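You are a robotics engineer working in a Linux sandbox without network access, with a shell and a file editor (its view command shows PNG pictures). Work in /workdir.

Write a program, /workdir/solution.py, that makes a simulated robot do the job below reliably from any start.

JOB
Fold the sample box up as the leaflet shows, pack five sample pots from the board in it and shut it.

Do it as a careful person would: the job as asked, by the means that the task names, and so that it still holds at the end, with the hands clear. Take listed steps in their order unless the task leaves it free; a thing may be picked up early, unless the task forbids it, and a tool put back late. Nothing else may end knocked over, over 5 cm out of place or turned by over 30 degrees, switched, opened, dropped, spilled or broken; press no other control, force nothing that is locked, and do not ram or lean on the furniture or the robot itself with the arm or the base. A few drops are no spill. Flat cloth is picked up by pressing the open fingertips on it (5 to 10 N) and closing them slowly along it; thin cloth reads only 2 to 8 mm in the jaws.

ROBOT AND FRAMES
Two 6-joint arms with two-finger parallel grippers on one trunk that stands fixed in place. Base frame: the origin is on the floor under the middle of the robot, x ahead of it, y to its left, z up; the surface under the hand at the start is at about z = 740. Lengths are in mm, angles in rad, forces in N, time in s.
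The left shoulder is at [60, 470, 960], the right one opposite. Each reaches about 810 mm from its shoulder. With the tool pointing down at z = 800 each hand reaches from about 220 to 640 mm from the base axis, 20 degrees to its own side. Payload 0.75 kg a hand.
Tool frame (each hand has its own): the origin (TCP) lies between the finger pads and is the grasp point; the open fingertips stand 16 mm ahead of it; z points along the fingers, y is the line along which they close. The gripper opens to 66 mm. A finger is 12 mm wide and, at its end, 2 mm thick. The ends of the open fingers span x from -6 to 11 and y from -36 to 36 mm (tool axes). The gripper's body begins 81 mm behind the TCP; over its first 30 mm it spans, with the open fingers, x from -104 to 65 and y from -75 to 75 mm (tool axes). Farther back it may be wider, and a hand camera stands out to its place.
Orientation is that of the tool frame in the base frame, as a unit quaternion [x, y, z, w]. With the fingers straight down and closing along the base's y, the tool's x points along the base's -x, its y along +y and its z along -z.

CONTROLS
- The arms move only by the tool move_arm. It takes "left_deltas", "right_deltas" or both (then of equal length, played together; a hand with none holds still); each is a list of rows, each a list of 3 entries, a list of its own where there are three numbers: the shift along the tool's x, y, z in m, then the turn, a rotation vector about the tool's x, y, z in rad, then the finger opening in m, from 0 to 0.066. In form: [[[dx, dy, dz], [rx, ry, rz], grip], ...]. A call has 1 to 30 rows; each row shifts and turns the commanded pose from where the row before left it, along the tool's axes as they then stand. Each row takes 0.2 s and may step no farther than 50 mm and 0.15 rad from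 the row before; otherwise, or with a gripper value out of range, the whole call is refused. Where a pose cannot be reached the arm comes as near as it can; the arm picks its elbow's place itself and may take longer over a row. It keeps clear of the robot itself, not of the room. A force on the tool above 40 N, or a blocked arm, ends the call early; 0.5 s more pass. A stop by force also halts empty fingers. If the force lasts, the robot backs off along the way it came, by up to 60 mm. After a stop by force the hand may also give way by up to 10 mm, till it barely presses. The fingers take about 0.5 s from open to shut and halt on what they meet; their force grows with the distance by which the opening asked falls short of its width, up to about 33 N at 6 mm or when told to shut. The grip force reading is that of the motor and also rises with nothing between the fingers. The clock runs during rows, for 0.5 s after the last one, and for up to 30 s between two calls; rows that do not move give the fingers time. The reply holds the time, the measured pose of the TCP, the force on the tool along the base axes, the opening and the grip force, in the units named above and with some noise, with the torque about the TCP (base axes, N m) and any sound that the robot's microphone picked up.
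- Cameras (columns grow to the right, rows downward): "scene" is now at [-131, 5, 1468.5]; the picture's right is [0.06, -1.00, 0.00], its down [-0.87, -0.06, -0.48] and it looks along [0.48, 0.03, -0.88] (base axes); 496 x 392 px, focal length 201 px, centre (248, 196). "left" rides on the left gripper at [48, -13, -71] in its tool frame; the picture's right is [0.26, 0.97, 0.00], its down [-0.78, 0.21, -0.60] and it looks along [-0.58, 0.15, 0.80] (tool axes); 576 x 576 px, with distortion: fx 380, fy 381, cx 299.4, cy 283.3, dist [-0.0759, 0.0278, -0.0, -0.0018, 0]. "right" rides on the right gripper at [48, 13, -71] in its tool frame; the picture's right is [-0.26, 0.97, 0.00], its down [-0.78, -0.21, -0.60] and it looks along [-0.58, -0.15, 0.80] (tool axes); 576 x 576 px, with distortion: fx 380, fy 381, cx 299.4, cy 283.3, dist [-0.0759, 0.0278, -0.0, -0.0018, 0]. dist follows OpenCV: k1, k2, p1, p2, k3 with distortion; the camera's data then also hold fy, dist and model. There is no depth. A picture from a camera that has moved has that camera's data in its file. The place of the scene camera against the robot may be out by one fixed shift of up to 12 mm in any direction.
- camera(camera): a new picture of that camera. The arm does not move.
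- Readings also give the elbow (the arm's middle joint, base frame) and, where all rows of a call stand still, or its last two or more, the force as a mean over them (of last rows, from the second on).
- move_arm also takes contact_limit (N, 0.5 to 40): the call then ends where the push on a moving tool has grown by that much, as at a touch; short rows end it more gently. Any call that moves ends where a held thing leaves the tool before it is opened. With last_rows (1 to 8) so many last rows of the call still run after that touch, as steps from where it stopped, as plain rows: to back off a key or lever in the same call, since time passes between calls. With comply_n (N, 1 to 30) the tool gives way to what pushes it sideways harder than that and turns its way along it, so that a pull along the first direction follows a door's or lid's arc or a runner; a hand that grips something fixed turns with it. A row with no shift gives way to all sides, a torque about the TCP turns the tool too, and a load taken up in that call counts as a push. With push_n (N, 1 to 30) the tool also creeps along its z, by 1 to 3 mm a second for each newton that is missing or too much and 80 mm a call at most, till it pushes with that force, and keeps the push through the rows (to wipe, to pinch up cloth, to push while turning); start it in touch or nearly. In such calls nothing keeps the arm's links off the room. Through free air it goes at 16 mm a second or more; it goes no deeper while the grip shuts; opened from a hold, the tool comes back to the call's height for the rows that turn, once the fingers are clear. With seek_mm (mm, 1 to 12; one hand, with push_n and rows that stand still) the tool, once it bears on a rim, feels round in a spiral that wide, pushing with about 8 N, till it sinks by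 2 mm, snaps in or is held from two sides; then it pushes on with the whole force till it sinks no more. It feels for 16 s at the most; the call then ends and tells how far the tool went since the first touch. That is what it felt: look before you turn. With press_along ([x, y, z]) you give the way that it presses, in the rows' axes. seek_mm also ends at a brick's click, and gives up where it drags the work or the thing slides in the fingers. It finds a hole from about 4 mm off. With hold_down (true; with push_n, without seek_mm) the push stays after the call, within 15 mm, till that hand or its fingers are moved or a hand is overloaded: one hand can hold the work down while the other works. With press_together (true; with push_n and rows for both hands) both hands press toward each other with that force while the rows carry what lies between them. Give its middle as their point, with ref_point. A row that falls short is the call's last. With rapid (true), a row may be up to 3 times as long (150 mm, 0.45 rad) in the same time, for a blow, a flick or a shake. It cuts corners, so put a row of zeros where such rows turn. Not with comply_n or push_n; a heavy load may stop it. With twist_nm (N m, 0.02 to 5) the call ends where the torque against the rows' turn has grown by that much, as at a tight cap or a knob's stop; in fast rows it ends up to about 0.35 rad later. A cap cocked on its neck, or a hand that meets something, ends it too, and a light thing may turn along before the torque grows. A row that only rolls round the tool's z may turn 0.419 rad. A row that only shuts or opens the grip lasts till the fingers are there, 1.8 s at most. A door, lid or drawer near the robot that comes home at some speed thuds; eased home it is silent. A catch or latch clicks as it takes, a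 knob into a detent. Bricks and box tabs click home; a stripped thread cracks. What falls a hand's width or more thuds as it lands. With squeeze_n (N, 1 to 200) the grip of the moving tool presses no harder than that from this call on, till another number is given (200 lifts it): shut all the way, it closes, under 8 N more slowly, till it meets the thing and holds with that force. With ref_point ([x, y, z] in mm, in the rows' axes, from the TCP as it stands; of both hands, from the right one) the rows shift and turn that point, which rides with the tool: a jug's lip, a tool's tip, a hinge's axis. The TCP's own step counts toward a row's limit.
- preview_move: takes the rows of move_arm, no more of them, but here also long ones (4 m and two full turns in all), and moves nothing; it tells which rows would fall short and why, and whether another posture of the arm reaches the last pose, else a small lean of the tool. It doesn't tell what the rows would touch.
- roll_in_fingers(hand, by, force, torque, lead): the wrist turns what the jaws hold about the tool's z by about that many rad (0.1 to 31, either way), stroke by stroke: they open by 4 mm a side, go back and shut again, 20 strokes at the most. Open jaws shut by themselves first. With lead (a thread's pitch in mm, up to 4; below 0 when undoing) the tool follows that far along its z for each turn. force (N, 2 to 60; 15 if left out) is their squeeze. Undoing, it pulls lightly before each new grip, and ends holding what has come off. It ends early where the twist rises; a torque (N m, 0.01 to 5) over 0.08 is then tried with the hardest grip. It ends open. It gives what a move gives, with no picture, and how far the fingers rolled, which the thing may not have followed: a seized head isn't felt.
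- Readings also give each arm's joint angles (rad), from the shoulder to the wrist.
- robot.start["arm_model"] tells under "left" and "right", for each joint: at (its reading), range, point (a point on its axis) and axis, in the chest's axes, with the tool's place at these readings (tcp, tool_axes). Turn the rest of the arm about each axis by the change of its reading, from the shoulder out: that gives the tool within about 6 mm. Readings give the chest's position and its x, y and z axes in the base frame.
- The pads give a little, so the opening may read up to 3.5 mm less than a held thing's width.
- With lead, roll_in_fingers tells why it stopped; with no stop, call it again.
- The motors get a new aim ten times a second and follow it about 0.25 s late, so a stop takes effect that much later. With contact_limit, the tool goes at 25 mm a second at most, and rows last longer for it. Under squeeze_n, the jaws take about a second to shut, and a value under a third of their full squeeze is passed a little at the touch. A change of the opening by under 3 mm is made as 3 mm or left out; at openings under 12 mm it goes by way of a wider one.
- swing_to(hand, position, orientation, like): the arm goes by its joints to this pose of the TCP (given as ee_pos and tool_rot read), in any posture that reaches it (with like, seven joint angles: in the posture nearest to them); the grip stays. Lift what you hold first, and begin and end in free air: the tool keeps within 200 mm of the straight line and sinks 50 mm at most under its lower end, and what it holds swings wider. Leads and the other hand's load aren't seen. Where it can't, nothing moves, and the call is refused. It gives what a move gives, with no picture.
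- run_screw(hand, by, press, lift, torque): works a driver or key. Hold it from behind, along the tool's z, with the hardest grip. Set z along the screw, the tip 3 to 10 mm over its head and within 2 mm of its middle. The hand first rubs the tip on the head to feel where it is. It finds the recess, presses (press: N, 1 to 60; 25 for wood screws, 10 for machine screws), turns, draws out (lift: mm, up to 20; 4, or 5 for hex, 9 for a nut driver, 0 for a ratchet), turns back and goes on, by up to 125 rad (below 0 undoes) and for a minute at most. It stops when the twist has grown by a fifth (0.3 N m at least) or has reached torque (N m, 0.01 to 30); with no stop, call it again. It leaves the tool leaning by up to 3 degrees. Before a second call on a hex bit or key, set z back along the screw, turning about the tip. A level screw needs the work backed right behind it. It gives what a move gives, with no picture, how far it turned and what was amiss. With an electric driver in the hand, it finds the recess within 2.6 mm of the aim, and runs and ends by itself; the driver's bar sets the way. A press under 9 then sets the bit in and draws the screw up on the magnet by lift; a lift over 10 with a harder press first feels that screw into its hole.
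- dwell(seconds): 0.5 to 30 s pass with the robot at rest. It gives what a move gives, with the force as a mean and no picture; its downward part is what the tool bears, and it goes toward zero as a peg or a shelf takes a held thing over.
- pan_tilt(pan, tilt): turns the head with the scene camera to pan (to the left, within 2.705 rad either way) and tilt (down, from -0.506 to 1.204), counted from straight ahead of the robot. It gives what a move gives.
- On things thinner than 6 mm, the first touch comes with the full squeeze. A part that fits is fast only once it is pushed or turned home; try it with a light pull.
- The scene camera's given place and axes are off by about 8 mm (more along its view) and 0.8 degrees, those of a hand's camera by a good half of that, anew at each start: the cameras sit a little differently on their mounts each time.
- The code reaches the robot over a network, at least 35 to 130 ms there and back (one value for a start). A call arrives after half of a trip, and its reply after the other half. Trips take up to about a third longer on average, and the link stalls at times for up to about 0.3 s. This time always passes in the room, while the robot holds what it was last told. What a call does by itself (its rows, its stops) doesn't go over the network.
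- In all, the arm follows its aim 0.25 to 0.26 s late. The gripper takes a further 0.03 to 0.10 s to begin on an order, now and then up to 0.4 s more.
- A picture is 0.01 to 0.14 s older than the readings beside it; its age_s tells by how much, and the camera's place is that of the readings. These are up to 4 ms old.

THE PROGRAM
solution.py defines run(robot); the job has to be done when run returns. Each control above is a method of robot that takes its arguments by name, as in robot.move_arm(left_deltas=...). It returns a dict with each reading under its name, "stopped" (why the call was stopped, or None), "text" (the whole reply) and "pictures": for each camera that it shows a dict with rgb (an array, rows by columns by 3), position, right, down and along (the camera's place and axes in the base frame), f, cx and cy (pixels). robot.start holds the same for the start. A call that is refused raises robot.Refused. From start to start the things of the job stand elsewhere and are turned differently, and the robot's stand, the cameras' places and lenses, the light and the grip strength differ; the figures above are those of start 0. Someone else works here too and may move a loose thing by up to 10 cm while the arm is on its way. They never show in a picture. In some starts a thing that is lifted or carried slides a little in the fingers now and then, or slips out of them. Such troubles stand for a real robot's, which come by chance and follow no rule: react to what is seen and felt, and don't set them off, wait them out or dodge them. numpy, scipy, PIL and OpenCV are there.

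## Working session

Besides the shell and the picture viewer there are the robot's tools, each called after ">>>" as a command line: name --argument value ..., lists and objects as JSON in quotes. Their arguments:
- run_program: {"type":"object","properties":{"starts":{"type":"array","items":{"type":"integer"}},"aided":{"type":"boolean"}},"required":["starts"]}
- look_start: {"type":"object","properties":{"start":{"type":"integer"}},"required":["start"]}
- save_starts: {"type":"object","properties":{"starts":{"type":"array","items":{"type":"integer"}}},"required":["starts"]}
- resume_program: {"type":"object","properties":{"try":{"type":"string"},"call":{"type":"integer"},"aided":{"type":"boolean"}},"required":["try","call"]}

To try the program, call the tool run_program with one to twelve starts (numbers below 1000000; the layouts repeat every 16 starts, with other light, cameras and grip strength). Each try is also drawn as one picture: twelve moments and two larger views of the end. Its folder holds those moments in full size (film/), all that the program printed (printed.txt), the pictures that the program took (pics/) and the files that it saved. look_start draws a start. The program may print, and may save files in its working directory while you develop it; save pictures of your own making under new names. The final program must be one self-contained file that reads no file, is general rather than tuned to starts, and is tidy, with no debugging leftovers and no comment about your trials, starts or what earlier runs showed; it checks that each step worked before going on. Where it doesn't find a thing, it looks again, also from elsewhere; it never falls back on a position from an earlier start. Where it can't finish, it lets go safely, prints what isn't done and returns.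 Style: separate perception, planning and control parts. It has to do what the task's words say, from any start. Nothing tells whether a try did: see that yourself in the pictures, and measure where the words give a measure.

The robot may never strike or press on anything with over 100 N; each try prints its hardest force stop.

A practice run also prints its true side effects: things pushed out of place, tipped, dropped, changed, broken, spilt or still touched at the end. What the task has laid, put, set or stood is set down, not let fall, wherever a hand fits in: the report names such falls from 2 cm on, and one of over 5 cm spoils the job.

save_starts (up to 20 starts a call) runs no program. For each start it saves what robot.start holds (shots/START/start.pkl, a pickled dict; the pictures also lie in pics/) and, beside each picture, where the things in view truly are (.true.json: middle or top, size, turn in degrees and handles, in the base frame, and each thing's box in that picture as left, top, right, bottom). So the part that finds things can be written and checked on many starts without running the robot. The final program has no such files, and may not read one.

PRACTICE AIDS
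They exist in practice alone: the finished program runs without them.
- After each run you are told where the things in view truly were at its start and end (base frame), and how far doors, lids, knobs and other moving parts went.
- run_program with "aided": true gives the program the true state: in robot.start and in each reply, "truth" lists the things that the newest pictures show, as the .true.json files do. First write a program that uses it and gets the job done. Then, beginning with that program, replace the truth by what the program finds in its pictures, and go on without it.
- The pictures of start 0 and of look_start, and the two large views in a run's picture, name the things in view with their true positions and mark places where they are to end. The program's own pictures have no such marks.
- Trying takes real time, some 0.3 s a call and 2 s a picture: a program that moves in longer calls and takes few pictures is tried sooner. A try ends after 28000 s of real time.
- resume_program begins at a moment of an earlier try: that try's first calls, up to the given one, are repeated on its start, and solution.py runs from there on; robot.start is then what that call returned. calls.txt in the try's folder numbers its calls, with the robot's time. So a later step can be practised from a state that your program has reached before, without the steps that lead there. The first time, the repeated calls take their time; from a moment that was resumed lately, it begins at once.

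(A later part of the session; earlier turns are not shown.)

>>> run_program --starts '[0]' --aided true

```text
start 0: the program ran to its end; ended at 14 s after 14 calls; force stops 0; side effects: none; picture: runs/002_start0/film.png
truly, at the start (base frame, mm): sample box middle [409.0, 206.0, 741.0], turned -19.0 degrees; sample pot middle [424.0, -297.0, 761.0], turned -157.0 degrees; sample box inside top [409.0, 208.0, 743.0], turned -19.0 degrees; sample pot middle [445.0, -215.0, 761.0], turned 169.0 degrees; sample pot middle [357.0, -236.0, 761.0], turned -174.0 degrees; sample pot middle [467.0, -133.0, 761.0], turned 135.0 degrees; sample pot middle [378.0, -154.0, 761.0], turned 152.0 degrees; board middle [406.0, -205.0, 744.0], turned 165.0 degrees; sample box inner wall middle [360.0, 60.0, 741.0], turned to -0.0 degrees (shut 90.0, open 0.0); sample box left front ear middle [258.0, 151.0, 741.0], turned to -0.0 degrees (shut 90.0, open 0.0); sample box wall top middle [369.0, 86.0, 741.0], turned to -0.0 degrees (shut 90.0, open 0.0); sample box front wall middle [377.0, 112.0, 741.0], turned to -0.0 degrees (shut 90.0, open 0.0); sample box left side middle [289.0, 246.0, 741.0], turned to 0.0 degrees (shut 90.0, open 0.0); sample box right front ear middle [497.0, 71.0, 741.0], turned to -0.0 degrees (shut 90.0, open 0.0); sample box right side middle [529.0, 166.0, 741.0], turned to 0.0 degrees (shut 90.0, open 0.0); sample box left back ear middle [321.0, 339.0, 741.0], turned to 0.0 degrees (shut 90.0, open 0.0)
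truly, at the end (base frame, mm): sample box middle [409.0, 206.0, 741.0], turned -19.0 degrees; sample pot middle [424.0, -297.0, 761.0], turned -157.0 degrees; sample box inside top [409.0, 208.0, 743.0], turned -19.0 degrees; sample pot middle [445.0, -215.0, 761.0], turned 169.0 degrees; sample pot middle [357.0, -236.0, 761.0], turned -174.0 degrees; sample pot middle [467.0, -133.0, 761.0], turned 135.0 degrees; sample pot middle [378.0, -154.0, 761.0], turned 152.0 degrees; sample box back wall middle [440.0, 300.0, 741.0], turned to -0.0 degrees (shut 90.0, open 0.0); sample box left side middle [289.0, 246.0, 741.0], turned to 0.0 degrees (shut 90.0, open 0.0); sample box front wall middle [377.0, 112.0, 741.0], turned to -0.0 degrees (shut 90.0, open 0.0); sample box left back ear middle [321.0, 339.0, 741.0], turned to 0.0 degrees (shut 90.0, open 0.0); sample box right side middle [529.0, 166.0, 741.0], turned to 0.0 degrees (shut 90.0, open 0.0); sample box wall top middle [369.0, 86.0, 741.0], turned to -0.0 degrees (shut 90.0, open 0.0); sample box left front ear middle [258.0, 151.0, 741.0], turned to -0.0 degrees (shut 90.0, open 0.0); sample box right back ear middle [560.0, 259.0, 741.0], turned to 0.0 degrees (shut 90.0, open 0.0); sample box inner wall middle [360.0, 60.0, 741.0], turned to -0.0 degrees (shut 90.0, open 0.0)
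truly, parts that move: sample box inner wall turns from 90 (shut) to 0 (open) degrees: -0 at the start, -0 to -0 on the way, -0 at the end; sample box left front ear turns from 90 (shut) to 0 (open) degrees: -0 at the start, -0 to -0 on the way, -0 at the end; sample box wall top turns from 90 (shut) to 0 (open) degrees: -0 at the start, -0 to -0 on the way, -0 at the end; sample box front wall turns from 90 (shut) to 0 (open) degrees: -0 at the start, -0 to -0 on the way, -0 at the end; sample box left side turns from 90 (shut) to 0 (open) degrees: 0 at the start, 0 to 0 on the way, 0 at the end; sample box right front ear turns from 90 (shut) to 0 (open) degrees: -0 at the start, -0 to -0 on the way, -0 at the end; sample box right side turns from 90 (shut) to 0 (open) degrees: 0 at the start, 0 to 0 on the way, 0 at the end; sample box left back ear turns from 90 (shut) to 0 (open) degrees: 0 at the start, 0 to 0 on the way, 0 at the end
0.0, 741.0], 'moves': 'turns', 'axis': [0.95, -0.32, 0.0], 'pivot': [432.0, 276.0, 741.0], 'now': -0.0, 'shut_open': [90.0, 0.0]}, {'name': 'sample box left side', 'centre': [289.0, 246.0, 741.0], 'moves': 'turns', 'axis': [0.32, 0.95, 0.0], 'pivot': [313.0, 238.0, 741.0], 'now': 0.0, 'shut_open': [90.0, 0.0]}, {'name': 'sample box front wall', 'centre': [377.0, 112.0, 741.0], 'moves': 'turns', 'axis': [-0.95, 0.32, 0.0], 'pivot': [385.0, 136.0, 741.0], 'now': -0.0, 'shut_open': [90.0, 0.0]}, {'name': 'sample box left back ear', 'centre': [321.0, 339.0, 741.0], 'handles': [[337.0, 356.0, 741.0]], 'moves': 'turns', 'axis': [0.95, -0.32, 0.0], 'pivot': [311.0, 313.0, 741.0], 'now': 0.0, 'shut_open': [90.0, 0.0]}, {'name': 'sample box right side', 'centre': [529.0, 166.0, 741.0], 'moves': 'turns', 'axis': [-0.32, -0.95, 0.0], 'pivot': [505.0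, 174.0, 741.0], 'now': 0.0, 'shut_open': [90.0, 0.0]}, {'name': 'sample box wall top', 'centre': [369.0, 86.0, 741.0], 'moves': 'turns', 'axis': [-0.95, 0.32, 0.0], 'pivot': [370.0, 89.0, 741.0], 'now': -0.0, 'shut_open': [90.0, 0.0]}, {'name': 'sample box left front ear', 'centre': [258.0, 151.0, 741.0], 'handles': [[260.0, 127.0, 741.0]], 'moves': 'turns', 'axis': [-0.95, 0.32, 0.0], 'pivot': [266.0, 179.0, 741.0], 'now': -0.0, 'shut_open': [90.0, 0.0]}, {'name': 'sample box right back ear', 'centre': [560.0, 259.0, 741.0], 'handles': [[562.0, 280.0, 741.0]], 'moves': 'turns', 'axis': [0.95, -0.32, 0.0], 'pivot': [552.0, 233.0, 741.0], 'now': 0.0, 'shut_open': [90.0, 0.0]}, {'name': 'sample box inner wall', 'centre': [360.0, 60.0, 741.0], 'handles': [[355.0, 45.0, 741.0]], 'moves': 'turns', 'axis': [-0.95, 0.32, 0.0], 'pivot': [368.0, 83.0, 741.0], 'now': -0.0, 'shut_open': [90.0, 0.0]}], 'pictures': {}}
time: 13.7
left_ee_pos: [398.6, 228.8, 895.1]
left_tool_rot: [0.002, 1.0, -0.001, -0.01]
left_ft_force: [4.1, -2.2, -0.8]
left_torque: [0.06, 0.13, -0.01]
left_finger_gap: 0.0
left_grip_force: 25.7
left_joint angles: [0.613, 0.316, 0.0, 1.71, 0.016, 1.133, 0.602]
left_elbow: [183.1, 384.1, 1226.9]
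right_ee_pos: [348.4, -230.1, 1070.2]
right_tool_rot: [-0.001, 1.0, -0.005, -0.006]
right_ft_force: [1.6, -0.2, 0.0]
right_torque: [0.02, 0.04, 0.01]
right_finger_gap: 66.0
right_grip_force: 0.0
right_joint angles: [0.695, 0.065, 0.0, 1.457, 0.0, 1.635, 0.691]
right_elbow: [120.9, -419.1, 1254.9]
chest position: [-0.0, -0.0, 960.0]
chest axes: [[1.0, 0.0, 0.0], [0.0, 1.0, 0.0], [0.0, 0.0, 1.0]]
head pan, tilt: [0.3, 0.901] []
```

```bash
cd /workdir; ls -R runs/002_start0; cut -c1-400 runs/002_start0/printed.txt | head -90; cat runs/002_start0/calls.txt | cut -c1-200
```

```text
runs/002_start0:
calls.txt
film
film.png
log.pkl
pics
printed.txt
solution.py

runs/002_start0/film:
00_0s.png
01_0s.png
02_7s.png
03_7s.png
04_7s.png
05_7s.png
06_11s.png
07_11s.png
08_11s.png
09_11s.png
10_14s.png
11_14s.png

runs/002_start0/pics:
000_left.json
000_left.png
000_right.json
000_right.png
000_scene.json
000_scene.png
002_left.json
002_left.png
004_left.json
004_left.png
007_left.json
007_left.png
009_left.json
009_left.png
011_left.json
011_left.png
012_scene.json
012_scene.png
left cmd [ 400.  300. 1000.] meas [398.9, 298.9, 996.6] rot err [-0.25  1.    0.07] None []
time: 2.5
left_ee_pos: [398.9, 298.9, 996.6]
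left_tool_rot: [-0.001, 0.986, -0.002, 0.165]
left_ft_force: [3.0, -2.6, 1.6]
left_torque: [0.04, 0.15, 0.06]
left_finger_gap: 66.0
left_grip_force: 0.1
left_joint angles: [0.555, -0.087, 0.0, 1.923, -0.197, 1.028, 0.635]
left_elbow: [87.9, 453.1, 1264.1]
right_ee_pos: [348.7, -229.9, 1070.6]
right_tool_rot: [-0.001, 1.0, -0.005, -0.006]
right_ft_force: [1.3, 0.9, 1.0]
right_torque: [0.01, 0.08, 0.01]
right_finger_gap: 66.0
right_grip_force: 0.0
right_joint angles: [0.695, 0.066, 0.0, 1.456, 0.0, 1.635, 0.691]
right_elbow: [120.9, -419.1, 1254.9]
left joints allow a turn about the tool's z of: [3.665, -2.269]
chest position: [-0.0, -0.0, 960.0]
chest axes: [[1.0, 0.0, 0.0], [0.0, 1.0, 0.0], [0.0, 0.0, 1.0]]
head pan, tilt: [0.065, 1.068]
dict_keys(['stopped', 'text', 'time', 'left_ee_pos', 'left_tool_rot', 'left_ft_force', 'left_torque', 'left_finger_gap', 'left_grip_force', 'left_joint angles', 'left_elbow', 'right_ee_pos', 'right_tool_rot', 'right_ft_force', 'right_torque', 'right_finger_gap', 'right_grip_force', 'right_joint angles', 'right_elbow', "left joints allow a turn about the tool's z of", 'chest position', 'chest axes'
left cmd [480. 380. 950.] meas [478.8, 377.5, 953.2] rot err [-0.9   0.31  0.2 ] None []
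left cmd [ 400.  230. 1050.] meas [400.0, 232.6, 1050.5] rot err [-0.53 -0.07  0.12] None []
left cmd [400. 230. 950.] meas [400.7, 229.6, 955.3] rot err [-0.85  0.11  0.32] None []
left cmd [400. 230. 900.] meas [398.5, 228.4, 895.1] rot err [-0.11  1.38 -0.11] None []
taken
dict_keys(['stopped', 'text', 'taken', 'truth', 'pictures'])
[{'name': 'sample box', 'centre': [409.0, 206.0, 741.0], 'size': [203.0, 148.0, 3.0], 'yaw': -19.0, 'tilt': 0, 'foot_top_z': [740.0, 743.0]}, {'name': 'sample pot', 'centre': [424.0, -297.0, 761.0], 'size': [42.0, 42.0, 25.0], 'yaw': -157.0, 'tilt': 0, 'foot_top_z': [749.0, 774.0]}, {'name': 'sample box inside', 'top': [409.0, 208.0, 743.0], 'size': [176.0, 111.0], 'yaw': -19.0}, {'name': 'sample 
time: 12.4
left_ee_pos: [398.7, 228.8, 895.1]
left_tool_rot: [0.002, 1.0, -0.001, -0.01]
left_ft_force: [3.7, -2.0, -1.4]
left_mean force: [4.14, -2.81, -0.6]
left_torque: [0.01, 0.13, 0.02]
left_finger_gap: 0.0
left_grip_force: 26.0
left_joint angles: [0.613, 0.316, 0.0, 1.709, 0.016, 1.133, 0.602]
left_elbow: [183.1, 384.1, 1226.9]
right_ee_pos: [348.4, -230.0, 1070.2]
right_tool_rot: [-0.001, 1.0, -0.005, -0.006]
right_ft_force: [0.9, 0.3, 1.2]
right_mean force: [0.87, 0.44, 0.56]
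right_torque: [0.02, 0.06, 0.0]
right_finger_gap: 66.0
right_grip_force: 0.0
right_joint angles: [0.695, 0.065, 0.0, 1.457, 0.0, 1.635, 0.691]
right_elbow: [120.9, -419.1, 1254.9]
chest position: [-0.0, -0.0, 960.0]
chest axes: [[1.0, 0.0, 0.0], [0.0, 1.0, 0.0], [0.0, 0.0, 1.0]]
head pan, tilt: [0.065, 1.068]
{'stopped': None, 'text': 'left hand would fall short: row 2 (row 2: joint 2 at its end (1 is at the shoulder); short by 288.0 mm and 0.0 rad; no clear posture reaches the last pose from here)', 'left hand would fall short': 'row 2 (row 2: joint 2 at its end (1 is at the shoulder); short by 288.0 mm and 0.0 rad; no clear posture reaches the last pose from here)', 'truth': [{'name': 'sample box', '
time: 13.7
left_ee_pos: [398.6, 228.8, 895.1]
left_tool_rot: [0.002, 1.0, -0.001, -0.01]
left_ft_force: [4.1, -2.2, -0.8]
left_torque: [0.06, 0.13, -0.01]
left_finger_gap: 0.0
left_grip_force: 25.7
left_joint angles: [0.613, 0.316, 0.0, 1.71, 0.016, 1.133, 0.602]
left_elbow: [183.1, 384.1, 1226.9]
right_ee_pos: [348.4, -230.1, 1070.2]
right_tool_rot: [-0.001, 1.0, -0.005, -0.006]
right_ft_force: [1.6, -0.2, 0.0]
right_torque: [0.02, 0.04, 0.01]
right_finger_gap: 66.0
right_grip_force: 0.0
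right_joint angles: [0.695, 0.065, 0.0, 1.457, 0.0, 1.635, 0.691]
right_elbow: [120.9, -419.1, 1254.9]
chest position: [-0.0, -0.0, 960.0]
chest axes: [[1.0, 0.0, 0.0], [0.0, 1.0, 0.0], [0.0, 0.0, 1.0]]
head pan, tilt: [0.3, 0.901] []
1 2.5 s move_arm
2 2.6 s camera
3 4.2 s move_arm
4 4.3 s camera
5 7.2 s move_arm
6 7.3 s camera
7 8.7 s move_arm
8 8.8 s camera
9 10.6 s move_arm
10 10.7 s camera
11 10.8 s camera
12 12.4 s dwell
13 12.4 s preview_move
14 13.7 s pan_tilt
```

View /workdir/runs/002_start0/film.png

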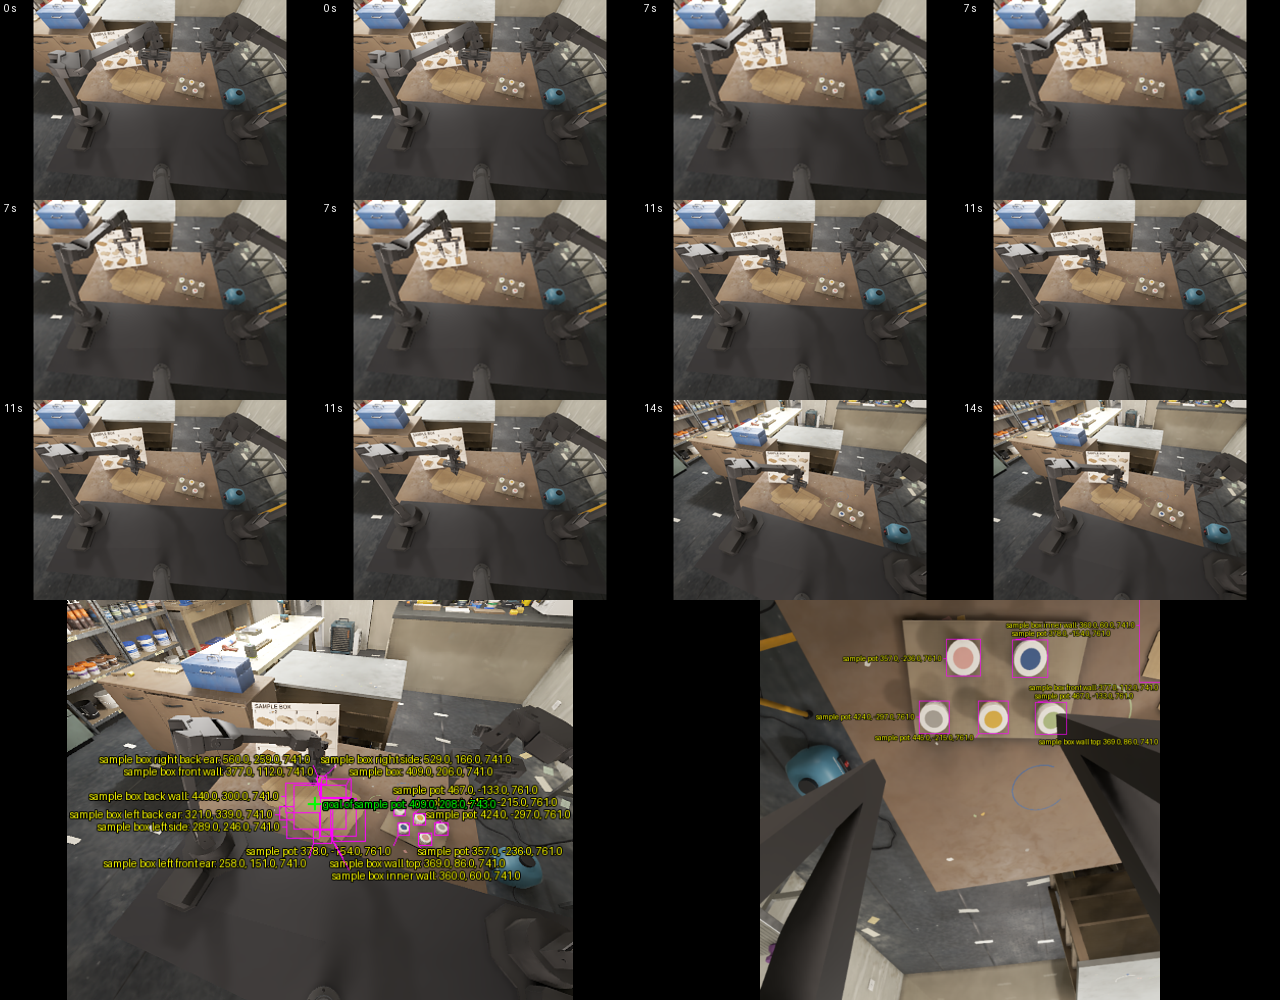

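```bash
cd /workdir; python3 -c "
import cv2,numpy as np
ims=[cv2.imread(f'runs/002_start0/pics/{n}_left.png')[::-1,::-1] for n in ['002','004','007','009','011']]
cv2.imwrite('tmp/a.png',np.vstack([np.hstack(ims[:3]),np.hstack(ims[3:]+[ims[0]*0])]))
"
```

```text
(no output)
```

View /workdir/tmp/a.png

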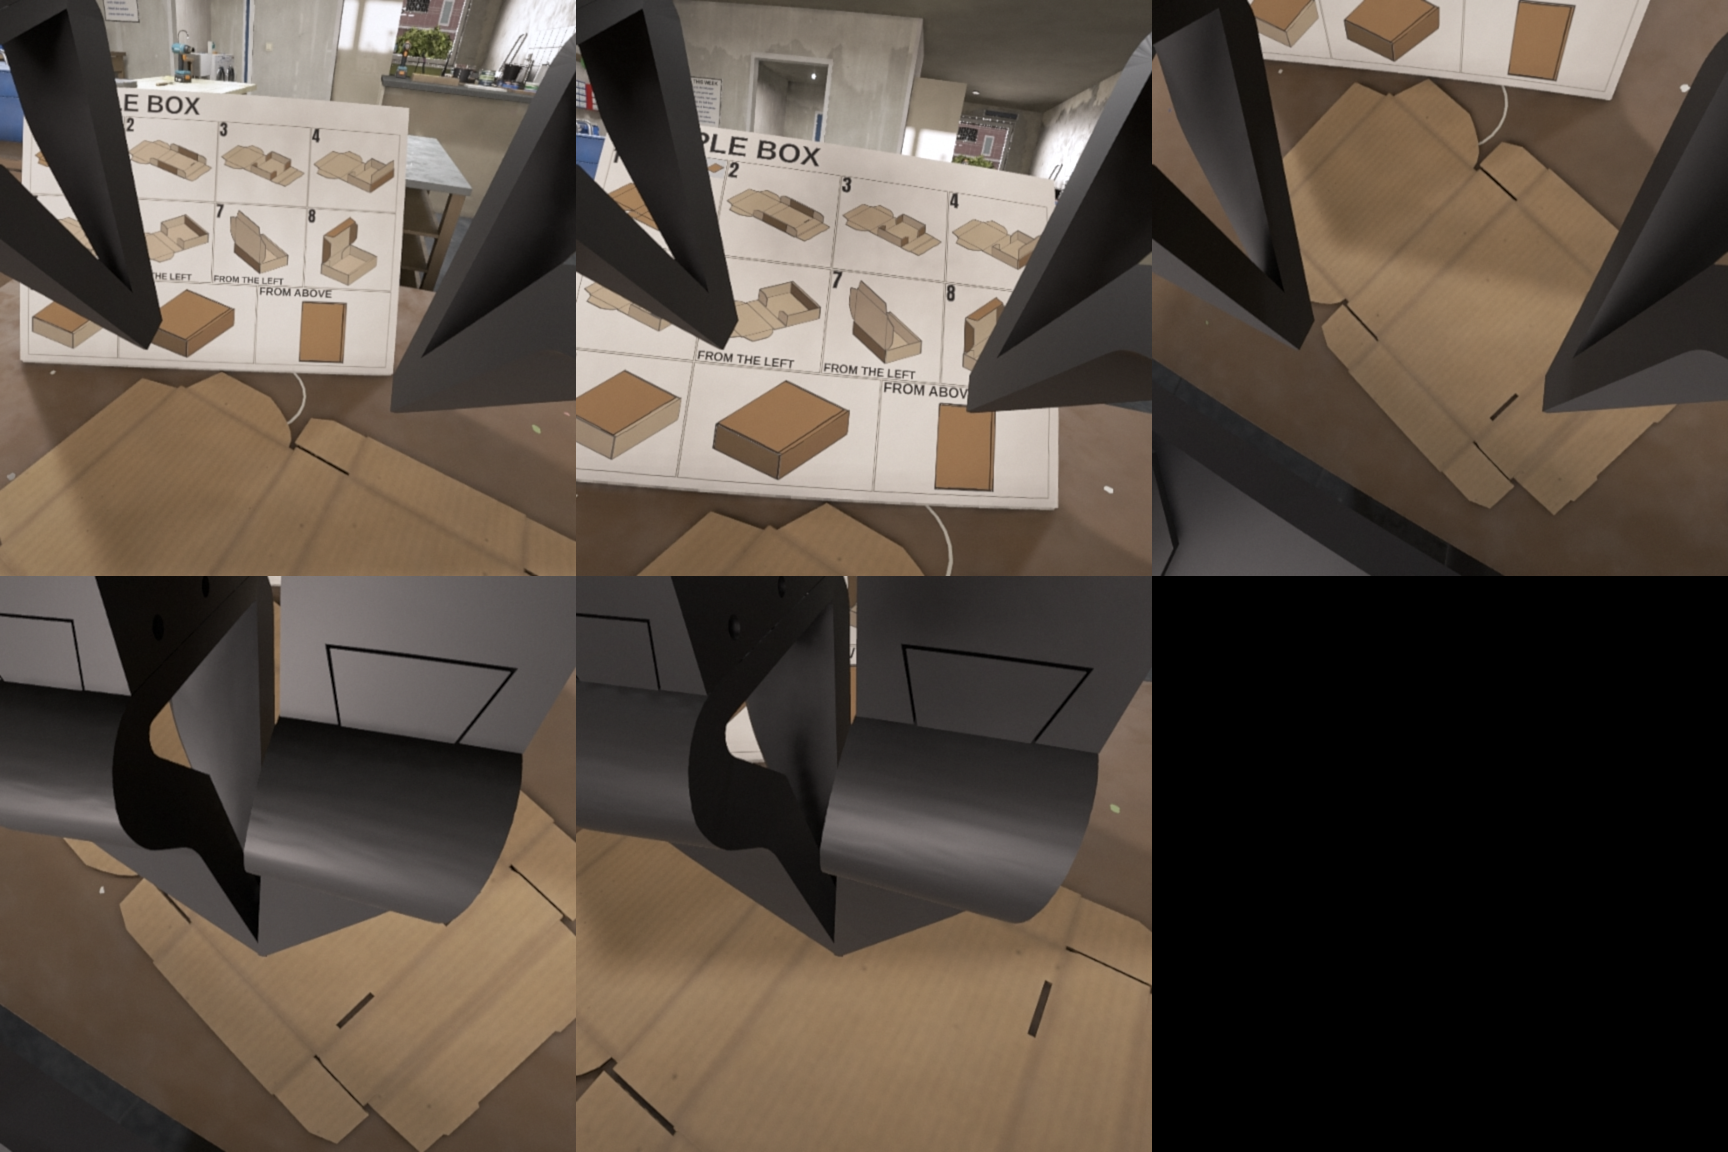

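```bash
cd /workdir; cat > cam.py <<'EOF'
import numpy as np, cv2, json
def load(path):
    c=json.load(open(path+'.json')); c['rgb']=cv2.imread(path+'.png')[...,::-1].copy(); return c
def K(c): return np.array([[c['f'],0,c['cx']],[0,c.get('fy',c['f']),c['cy']],[0,0,1.]])
def Rm(c): return np.array([c['right'],c['down'],c['along']],float).T
def rays(c,uv):
    uv=np.array(uv,float).reshape(-1,1,2)
    n=cv2.undistortPointsIter(uv,K(c),np.array(c.get('dist',[0,0,0,0,0]),float),None,None,(3,30,1e-9)).reshape(-1,2)
    d=np.c_[n,np.ones(len(n))]@Rm(c).T
    return d/np.linalg.norm(d,axis=1)[:,None]
def plane(c,uv,z):
    d=rays(c,uv);p=np.array(c['position'])
    return p+d*((z-p[2])/d[:,2])[:,None]
def proj(c,P):
    P=(np.array(P,float).reshape(-1,3)-c['position'])@Rm(c)
    return cv2.projectPoints(P,np.zeros(3),np.zeros(3),K(c),np.array(c.get('dist',[0,0,0,0,0]),float))[0].reshape(-1,2)
def tri(obs):
    A=np.zeros((3,3));b=np.zeros(3)
    for c,uv in obs:
        d=rays(c,uv)[0];M=np.eye(3)-np.outer(d,d);A+=M;b+=M@c['position']
    return np.linalg.solve(A,b)
EOF
python3 -c "
from cam import *
a=load('runs/002_start0/pics/002_left');b=load('runs/002_start0/pics/004_left');s=load('runs/002_start0/pics/000_scene')
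f=lambda u,v:(575-u,575-v)
print(plane(a,[f(392,374),f(20,361)],742))
print(tri([(a,f(408,107)),(b,f(1054-576,180))]))
print(tri([(a,f(392,374)),(b,f(1056-576,508))]))
print(plane(s,np.array([(1040,310),(1115,640),(255,572),(380,360)])/3,740))
"

```

```text
[[656.22232174 204.2104575  742.        ]
 [539.79351757 591.3633263  742.        ]]
[807.75125346 251.32364058 995.11243323]
[670.38472691 201.64988159 734.12533173]
[[ 888.71365901 -476.80927894  740.        ]
 [ 222.30366104 -461.49640725  740.        ]
 [ 250.00388784  715.21671016  740.        ]
 [ 679.71326708  692.31147605  740.        ]]
```

```bash
cd /workdir; cat > solution.py <<'EOF'
import numpy as np, pickle
from scipy.spatial.transform import Rotation as Rot

def R_down(yaw=0.0, pitch=0.0):
    base = np.array([[-1,0,0],[0,1,0],[0,0,-1.]])
    return Rot.from_euler('z',yaw,degrees=True).as_matrix()@Rot.from_euler('y',-pitch,degrees=True).as_matrix()@base

def run(robot):
    st = robot.start
    cmd = {h:(np.array(st[h+'_ee_pos']),Rot.from_quat(st[h+'_tool_rot']).as_matrix()) for h in ('left','right')}
    def go(h,p,R,g=0.066):
        p=np.array(p,float)
        p0,R0=cmd[h]
        rv=Rot.from_matrix(R0.T@R).as_rotvec()
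        n=int(max(1,np.ceil(np.linalg.norm(p-p0)/30),np.ceil(np.linalg.norm(rv)/0.12)))
        rows=[];Rc=R0
        for i in range(n):
            rows.append([list(Rc.T@(p-p0)/n/1000),list(rv/n),g])
            Rc=Rc@Rot.from_rotvec(rv/n).as_matrix()
        r=robot.move_arm(**{h+'_deltas':rows})
        cmd[h]=(p,R)
        Rm=Rot.from_quat(r[h+'_tool_rot']).as_matrix()
        print(h,'cmd',p.round(),'meas',r[h+'_ee_pos'],'rot err',np.degrees(Rot.from_matrix(Rm@R.T).as_rotvec()).round(2),r['stopped'])
        return r
    a=np.array([660,204,740.]);u=np.array([-120,387,0.]);u/=np.linalg.norm(u)
    n=np.array([u[1],-u[0],0]);v=n*0.47+np.array([0,0,0.88])
    nn=np.cross(u,v)
    R=R_down(8,22)
    al=R@np.array([-0.58,0.15,0.8])
    for s,t in [(60,200),(150,200),(240,200),(330,200),(330,110),(240,110),(150,110),(60,110),(330,50)]:
        tgt=a+u*s+v*t
        c=tgt-al*185+np.array([0,15,0])
        go('left',c-R@np.array([48,-13,-71.]),R)
        robot.camera(camera='left')
    go('left',[400,230,1000],R)
    robot.camera(camera='scene')
    for p in ([400,230,1050],[450,350,1050],[350,120,1050],[350,380,1000]):
        go('left',p,R_down(0,-30))
        robot.camera(camera='left')
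    go('left',[300,100,1000],R_down(0,0))
    go('right',[400,-200,1000],R_down(60,30))
    robot.camera(camera='right')
    go('left',[300,100,1000],R_down(0,0),0)
    robot.camera(camera='right')
    go('left',[300,100,1000],R_down(-60,0),0)
    robot.camera(camera='right')
EOF
```

```text
(no output)
```

>>> run_program --starts '[0]'

```text
start 0: the program ran to its end; ended at 37 s after 35 calls; force stops 0; side effects: none; picture: runs/003_start0/film.png
truly, at the start (base frame, mm): sample box middle [409.0, 206.0, 741.0], turned -19.0 degrees; sample pot middle [424.0, -297.0, 761.0], turned -157.0 degrees; sample box inside top [409.0, 208.0, 743.0], turned -19.0 degrees; sample pot middle [445.0, -215.0, 761.0], turned 169.0 degrees; sample pot middle [357.0, -236.0, 761.0], turned -174.0 degrees; sample pot middle [467.0, -133.0, 761.0], turned 135.0 degrees; sample pot middle [378.0, -154.0, 761.0], turned 152.0 degrees; board middle [406.0, -205.0, 744.0], turned 165.0 degrees; sample box inner wall middle [360.0, 60.0, 741.0], turned to -0.0 degrees (shut 90.0, open 0.0); sample box left front ear middle [258.0, 151.0, 741.0], turned to -0.0 degrees (shut 90.0, open 0.0); sample box wall top middle [369.0, 86.0, 741.0], turned to -0.0 degrees (shut 90.0, open 0.0); sample box front wall middle [377.0, 112.0, 741.0], turned to -0.0 degrees (shut 90.0, open 0.0); sample box left side middle [289.0, 246.0, 741.0], turned to 0.0 degrees (shut 90.0, open 0.0); sample box right front ear middle [497.0, 71.0, 741.0], turned to -0.0 degrees (shut 90.0, open 0.0); sample box right side middle [529.0, 166.0, 741.0], turned to 0.0 degrees (shut 90.0, open 0.0); sample box left back ear middle [321.0, 339.0, 741.0], turned to 0.0 degrees (shut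 90.0, open 0.0)
truly, at the end (base frame, mm): sample box middle [409.0, 206.0, 741.0], turned -19.0 degrees; sample pot middle [424.0, -297.0, 761.0], turned -157.0 degrees; sample box inside top [409.0, 208.0, 743.0], turned -19.0 degrees; sample pot middle [445.0, -215.0, 761.0], turned 169.0 degrees; sample pot middle [357.0, -236.0, 761.0], turned -174.0 degrees; sample pot middle [467.0, -133.0, 761.0], turned 135.0 degrees; sample pot middle [378.0, -154.0, 761.0], turned 152.0 degrees; board middle [406.0, -205.0, 744.0], turned 165.0 degrees; sample box left front ear middle [258.0, 151.0, 741.0], turned to -0.0 degrees (shut 90.0, open 0.0); sample box wall top middle [369.0, 86.0, 741.0], turned to -0.0 degrees (shut 90.0, open 0.0); sample box inner wall middle [360.0, 60.0, 741.0], turned to -0.0 degrees (shut 90.0, open 0.0); sample box front wall middle [377.0, 112.0, 741.0], turned to -0.0 degrees (shut 90.0, open 0.0); sample box left side middle [289.0, 246.0, 741.0], turned to 0.0 degrees (shut 90.0, open 0.0); sample box right front ear middle [497.0, 71.0, 741.0], turned to -0.0 degrees (shut 90.0, open 0.0); sample box right side middle [529.0, 166.0, 741.0], turned to 0.0 degrees (shut 90.0, open 0.0); sample box left back ear middle [321.0, 339.0, 741.0], turned to 0.0 degrees (shut 90.0, open 0.0)
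truly, parts that move: sample box inner wall turns from 90 (shut) to 0 (open) degrees: -0 at the start, -0 to -0 on the way, -0 at the end; sample box left front ear turns from 90 (shut) to 0 (open) degrees: -0 at the start, -0 to -0 on the way, -0 at the end; sample box wall top turns from 90 (shut) to 0 (open) degrees: -0 at the start, -0 to -0 on the way, -0 at the end; sample box front wall turns from 90 (shut) to 0 (open) degrees: -0 at the start, -0 to -0 on the way, -0 at the end; sample box left side turns from 90 (shut) to 0 (open) degrees: 0 at the start, 0 to 0 on the way, 0 at the end; sample box right front ear turns from 90 (shut) to 0 (open) degrees: -0 at the start, -0 to -0 on the way, -0 at the end; sample box right side turns from 90 (shut) to 0 (open) degrees: 0 at the start, 0 to 0 on the way, 0 at the end; sample box left back ear turns from 90 (shut) to 0 (open) degrees: 0 at the start, 0 to 0 on the way, 0 at the end
left cmd [651. 278. 965.] meas [650.0, 279.4, 962.4] rot err [-0.58  0.83  0.07] None
left cmd [624. 364. 965.] meas [625.2, 363.9, 950.8] rot err [-0.46  1.76  0.35] None
left cmd [598. 450. 965.] meas [596.8, 449.7, 951.4] rot err [-0.8   1.73  0.28] None
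left cmd [571. 536. 965.] meas [569.8, 535.4, 951.7] rot err [-1.13  1.6   0.21] None
left cmd [531. 523. 886.] meas [528.2, 521.7, 875.4] rot err [-1.2   1.35  0.09] None
left cmd [557. 437. 886.] meas [552.7, 434.2, 882.7] rot err [-0.96  0.44 -0.23] None
left cmd [584. 351. 886.] meas [579.8, 349.7, 884.1] rot err [-0.85  0.45 -0.21] None
left cmd [611. 265. 886.] meas [605.5, 263.4, 883.9] rot err [-0.63  0.58 -0.17] None
left cmd [504. 515. 833.] meas [499.9, 511.1, 822.9] rot err [-1.07  1.38 -0.01] None
left cmd [ 400.  230. 1000.] meas [397.4, 230.6, 998.6] rot err [-0.5   0.36 -0.15] None
left cmd [ 400.  230. 1050.] meas [398.8, 231.3, 1049.4] rot err [-0.36 -0.09 -0.02] None
left cmd [ 450.  350. 1050.] meas [448.0, 350.9, 1048.4] rot err [-0.72  0.27  0.43] None
left cmd [ 350.  120. 1050.] meas [348.3, 119.8, 1050.0] rot err [-0.14  0.02 -0.08] None
left cmd [ 350.  380. 1000.] meas [349.7, 377.2, 994.3] rot err [-0.63  0.96  0.29] None
left cmd [ 300.  100. 1000.] meas [296.7, 102.4, 1000.3] rot err [ 0.    0.34 -0.34] None
right cmd [ 400. -200. 1000.] meas [400.2, -199.8, 1002.1] rot err [-0.19 -0.11  0.19] None
left cmd [ 300.  100. 1000.] meas [297.9, 101.2, 1000.8] rot err [-0.11  0.23  0.  ] None
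left cmd [ 300.  100. 1000.] meas [298.4, 100.7, 1000.5] rot err [-0.2   0.11  0.25] None
```

```bash
cd /workdir; ls runs/003_start0/pics/*.png | xargs -n1 basename | tr '\n' ' '; python3 -c "
import cv2,numpy as np,glob
fs=sorted(glob.glob('runs/003_start0/pics/*_left.png'))[1:]
ims=[cv2.imread(f)[::-1,::-1] for f in fs]
cv2.imwrite('tmp/a.png',np.vstack([np.hstack(ims[i*3:i*3+3]) for i in range(3)]))
fs2=sorted(glob.glob('runs/003_start0/pics/*_right.png'))[1:]
ims=ims[9:12]+[cv2.imread(f)[::-1,::-1] for f in fs2]
cv2.imwrite('tmp/b.png',np.vstack([np.hstack(ims[i*3:i*3+3]) for i in range(2)]))
"
```

```text
000_left.png 000_right.png 000_scene.png 002_left.png 004_left.png 007_left.png 009_left.png 011_left.png 014_left.png 016_left.png 018_left.png 021_left.png 023_scene.png 025_left.png 027_left.png 030_left.png 032_left.png 036_right.png 038_right.png 041_right.png 
```

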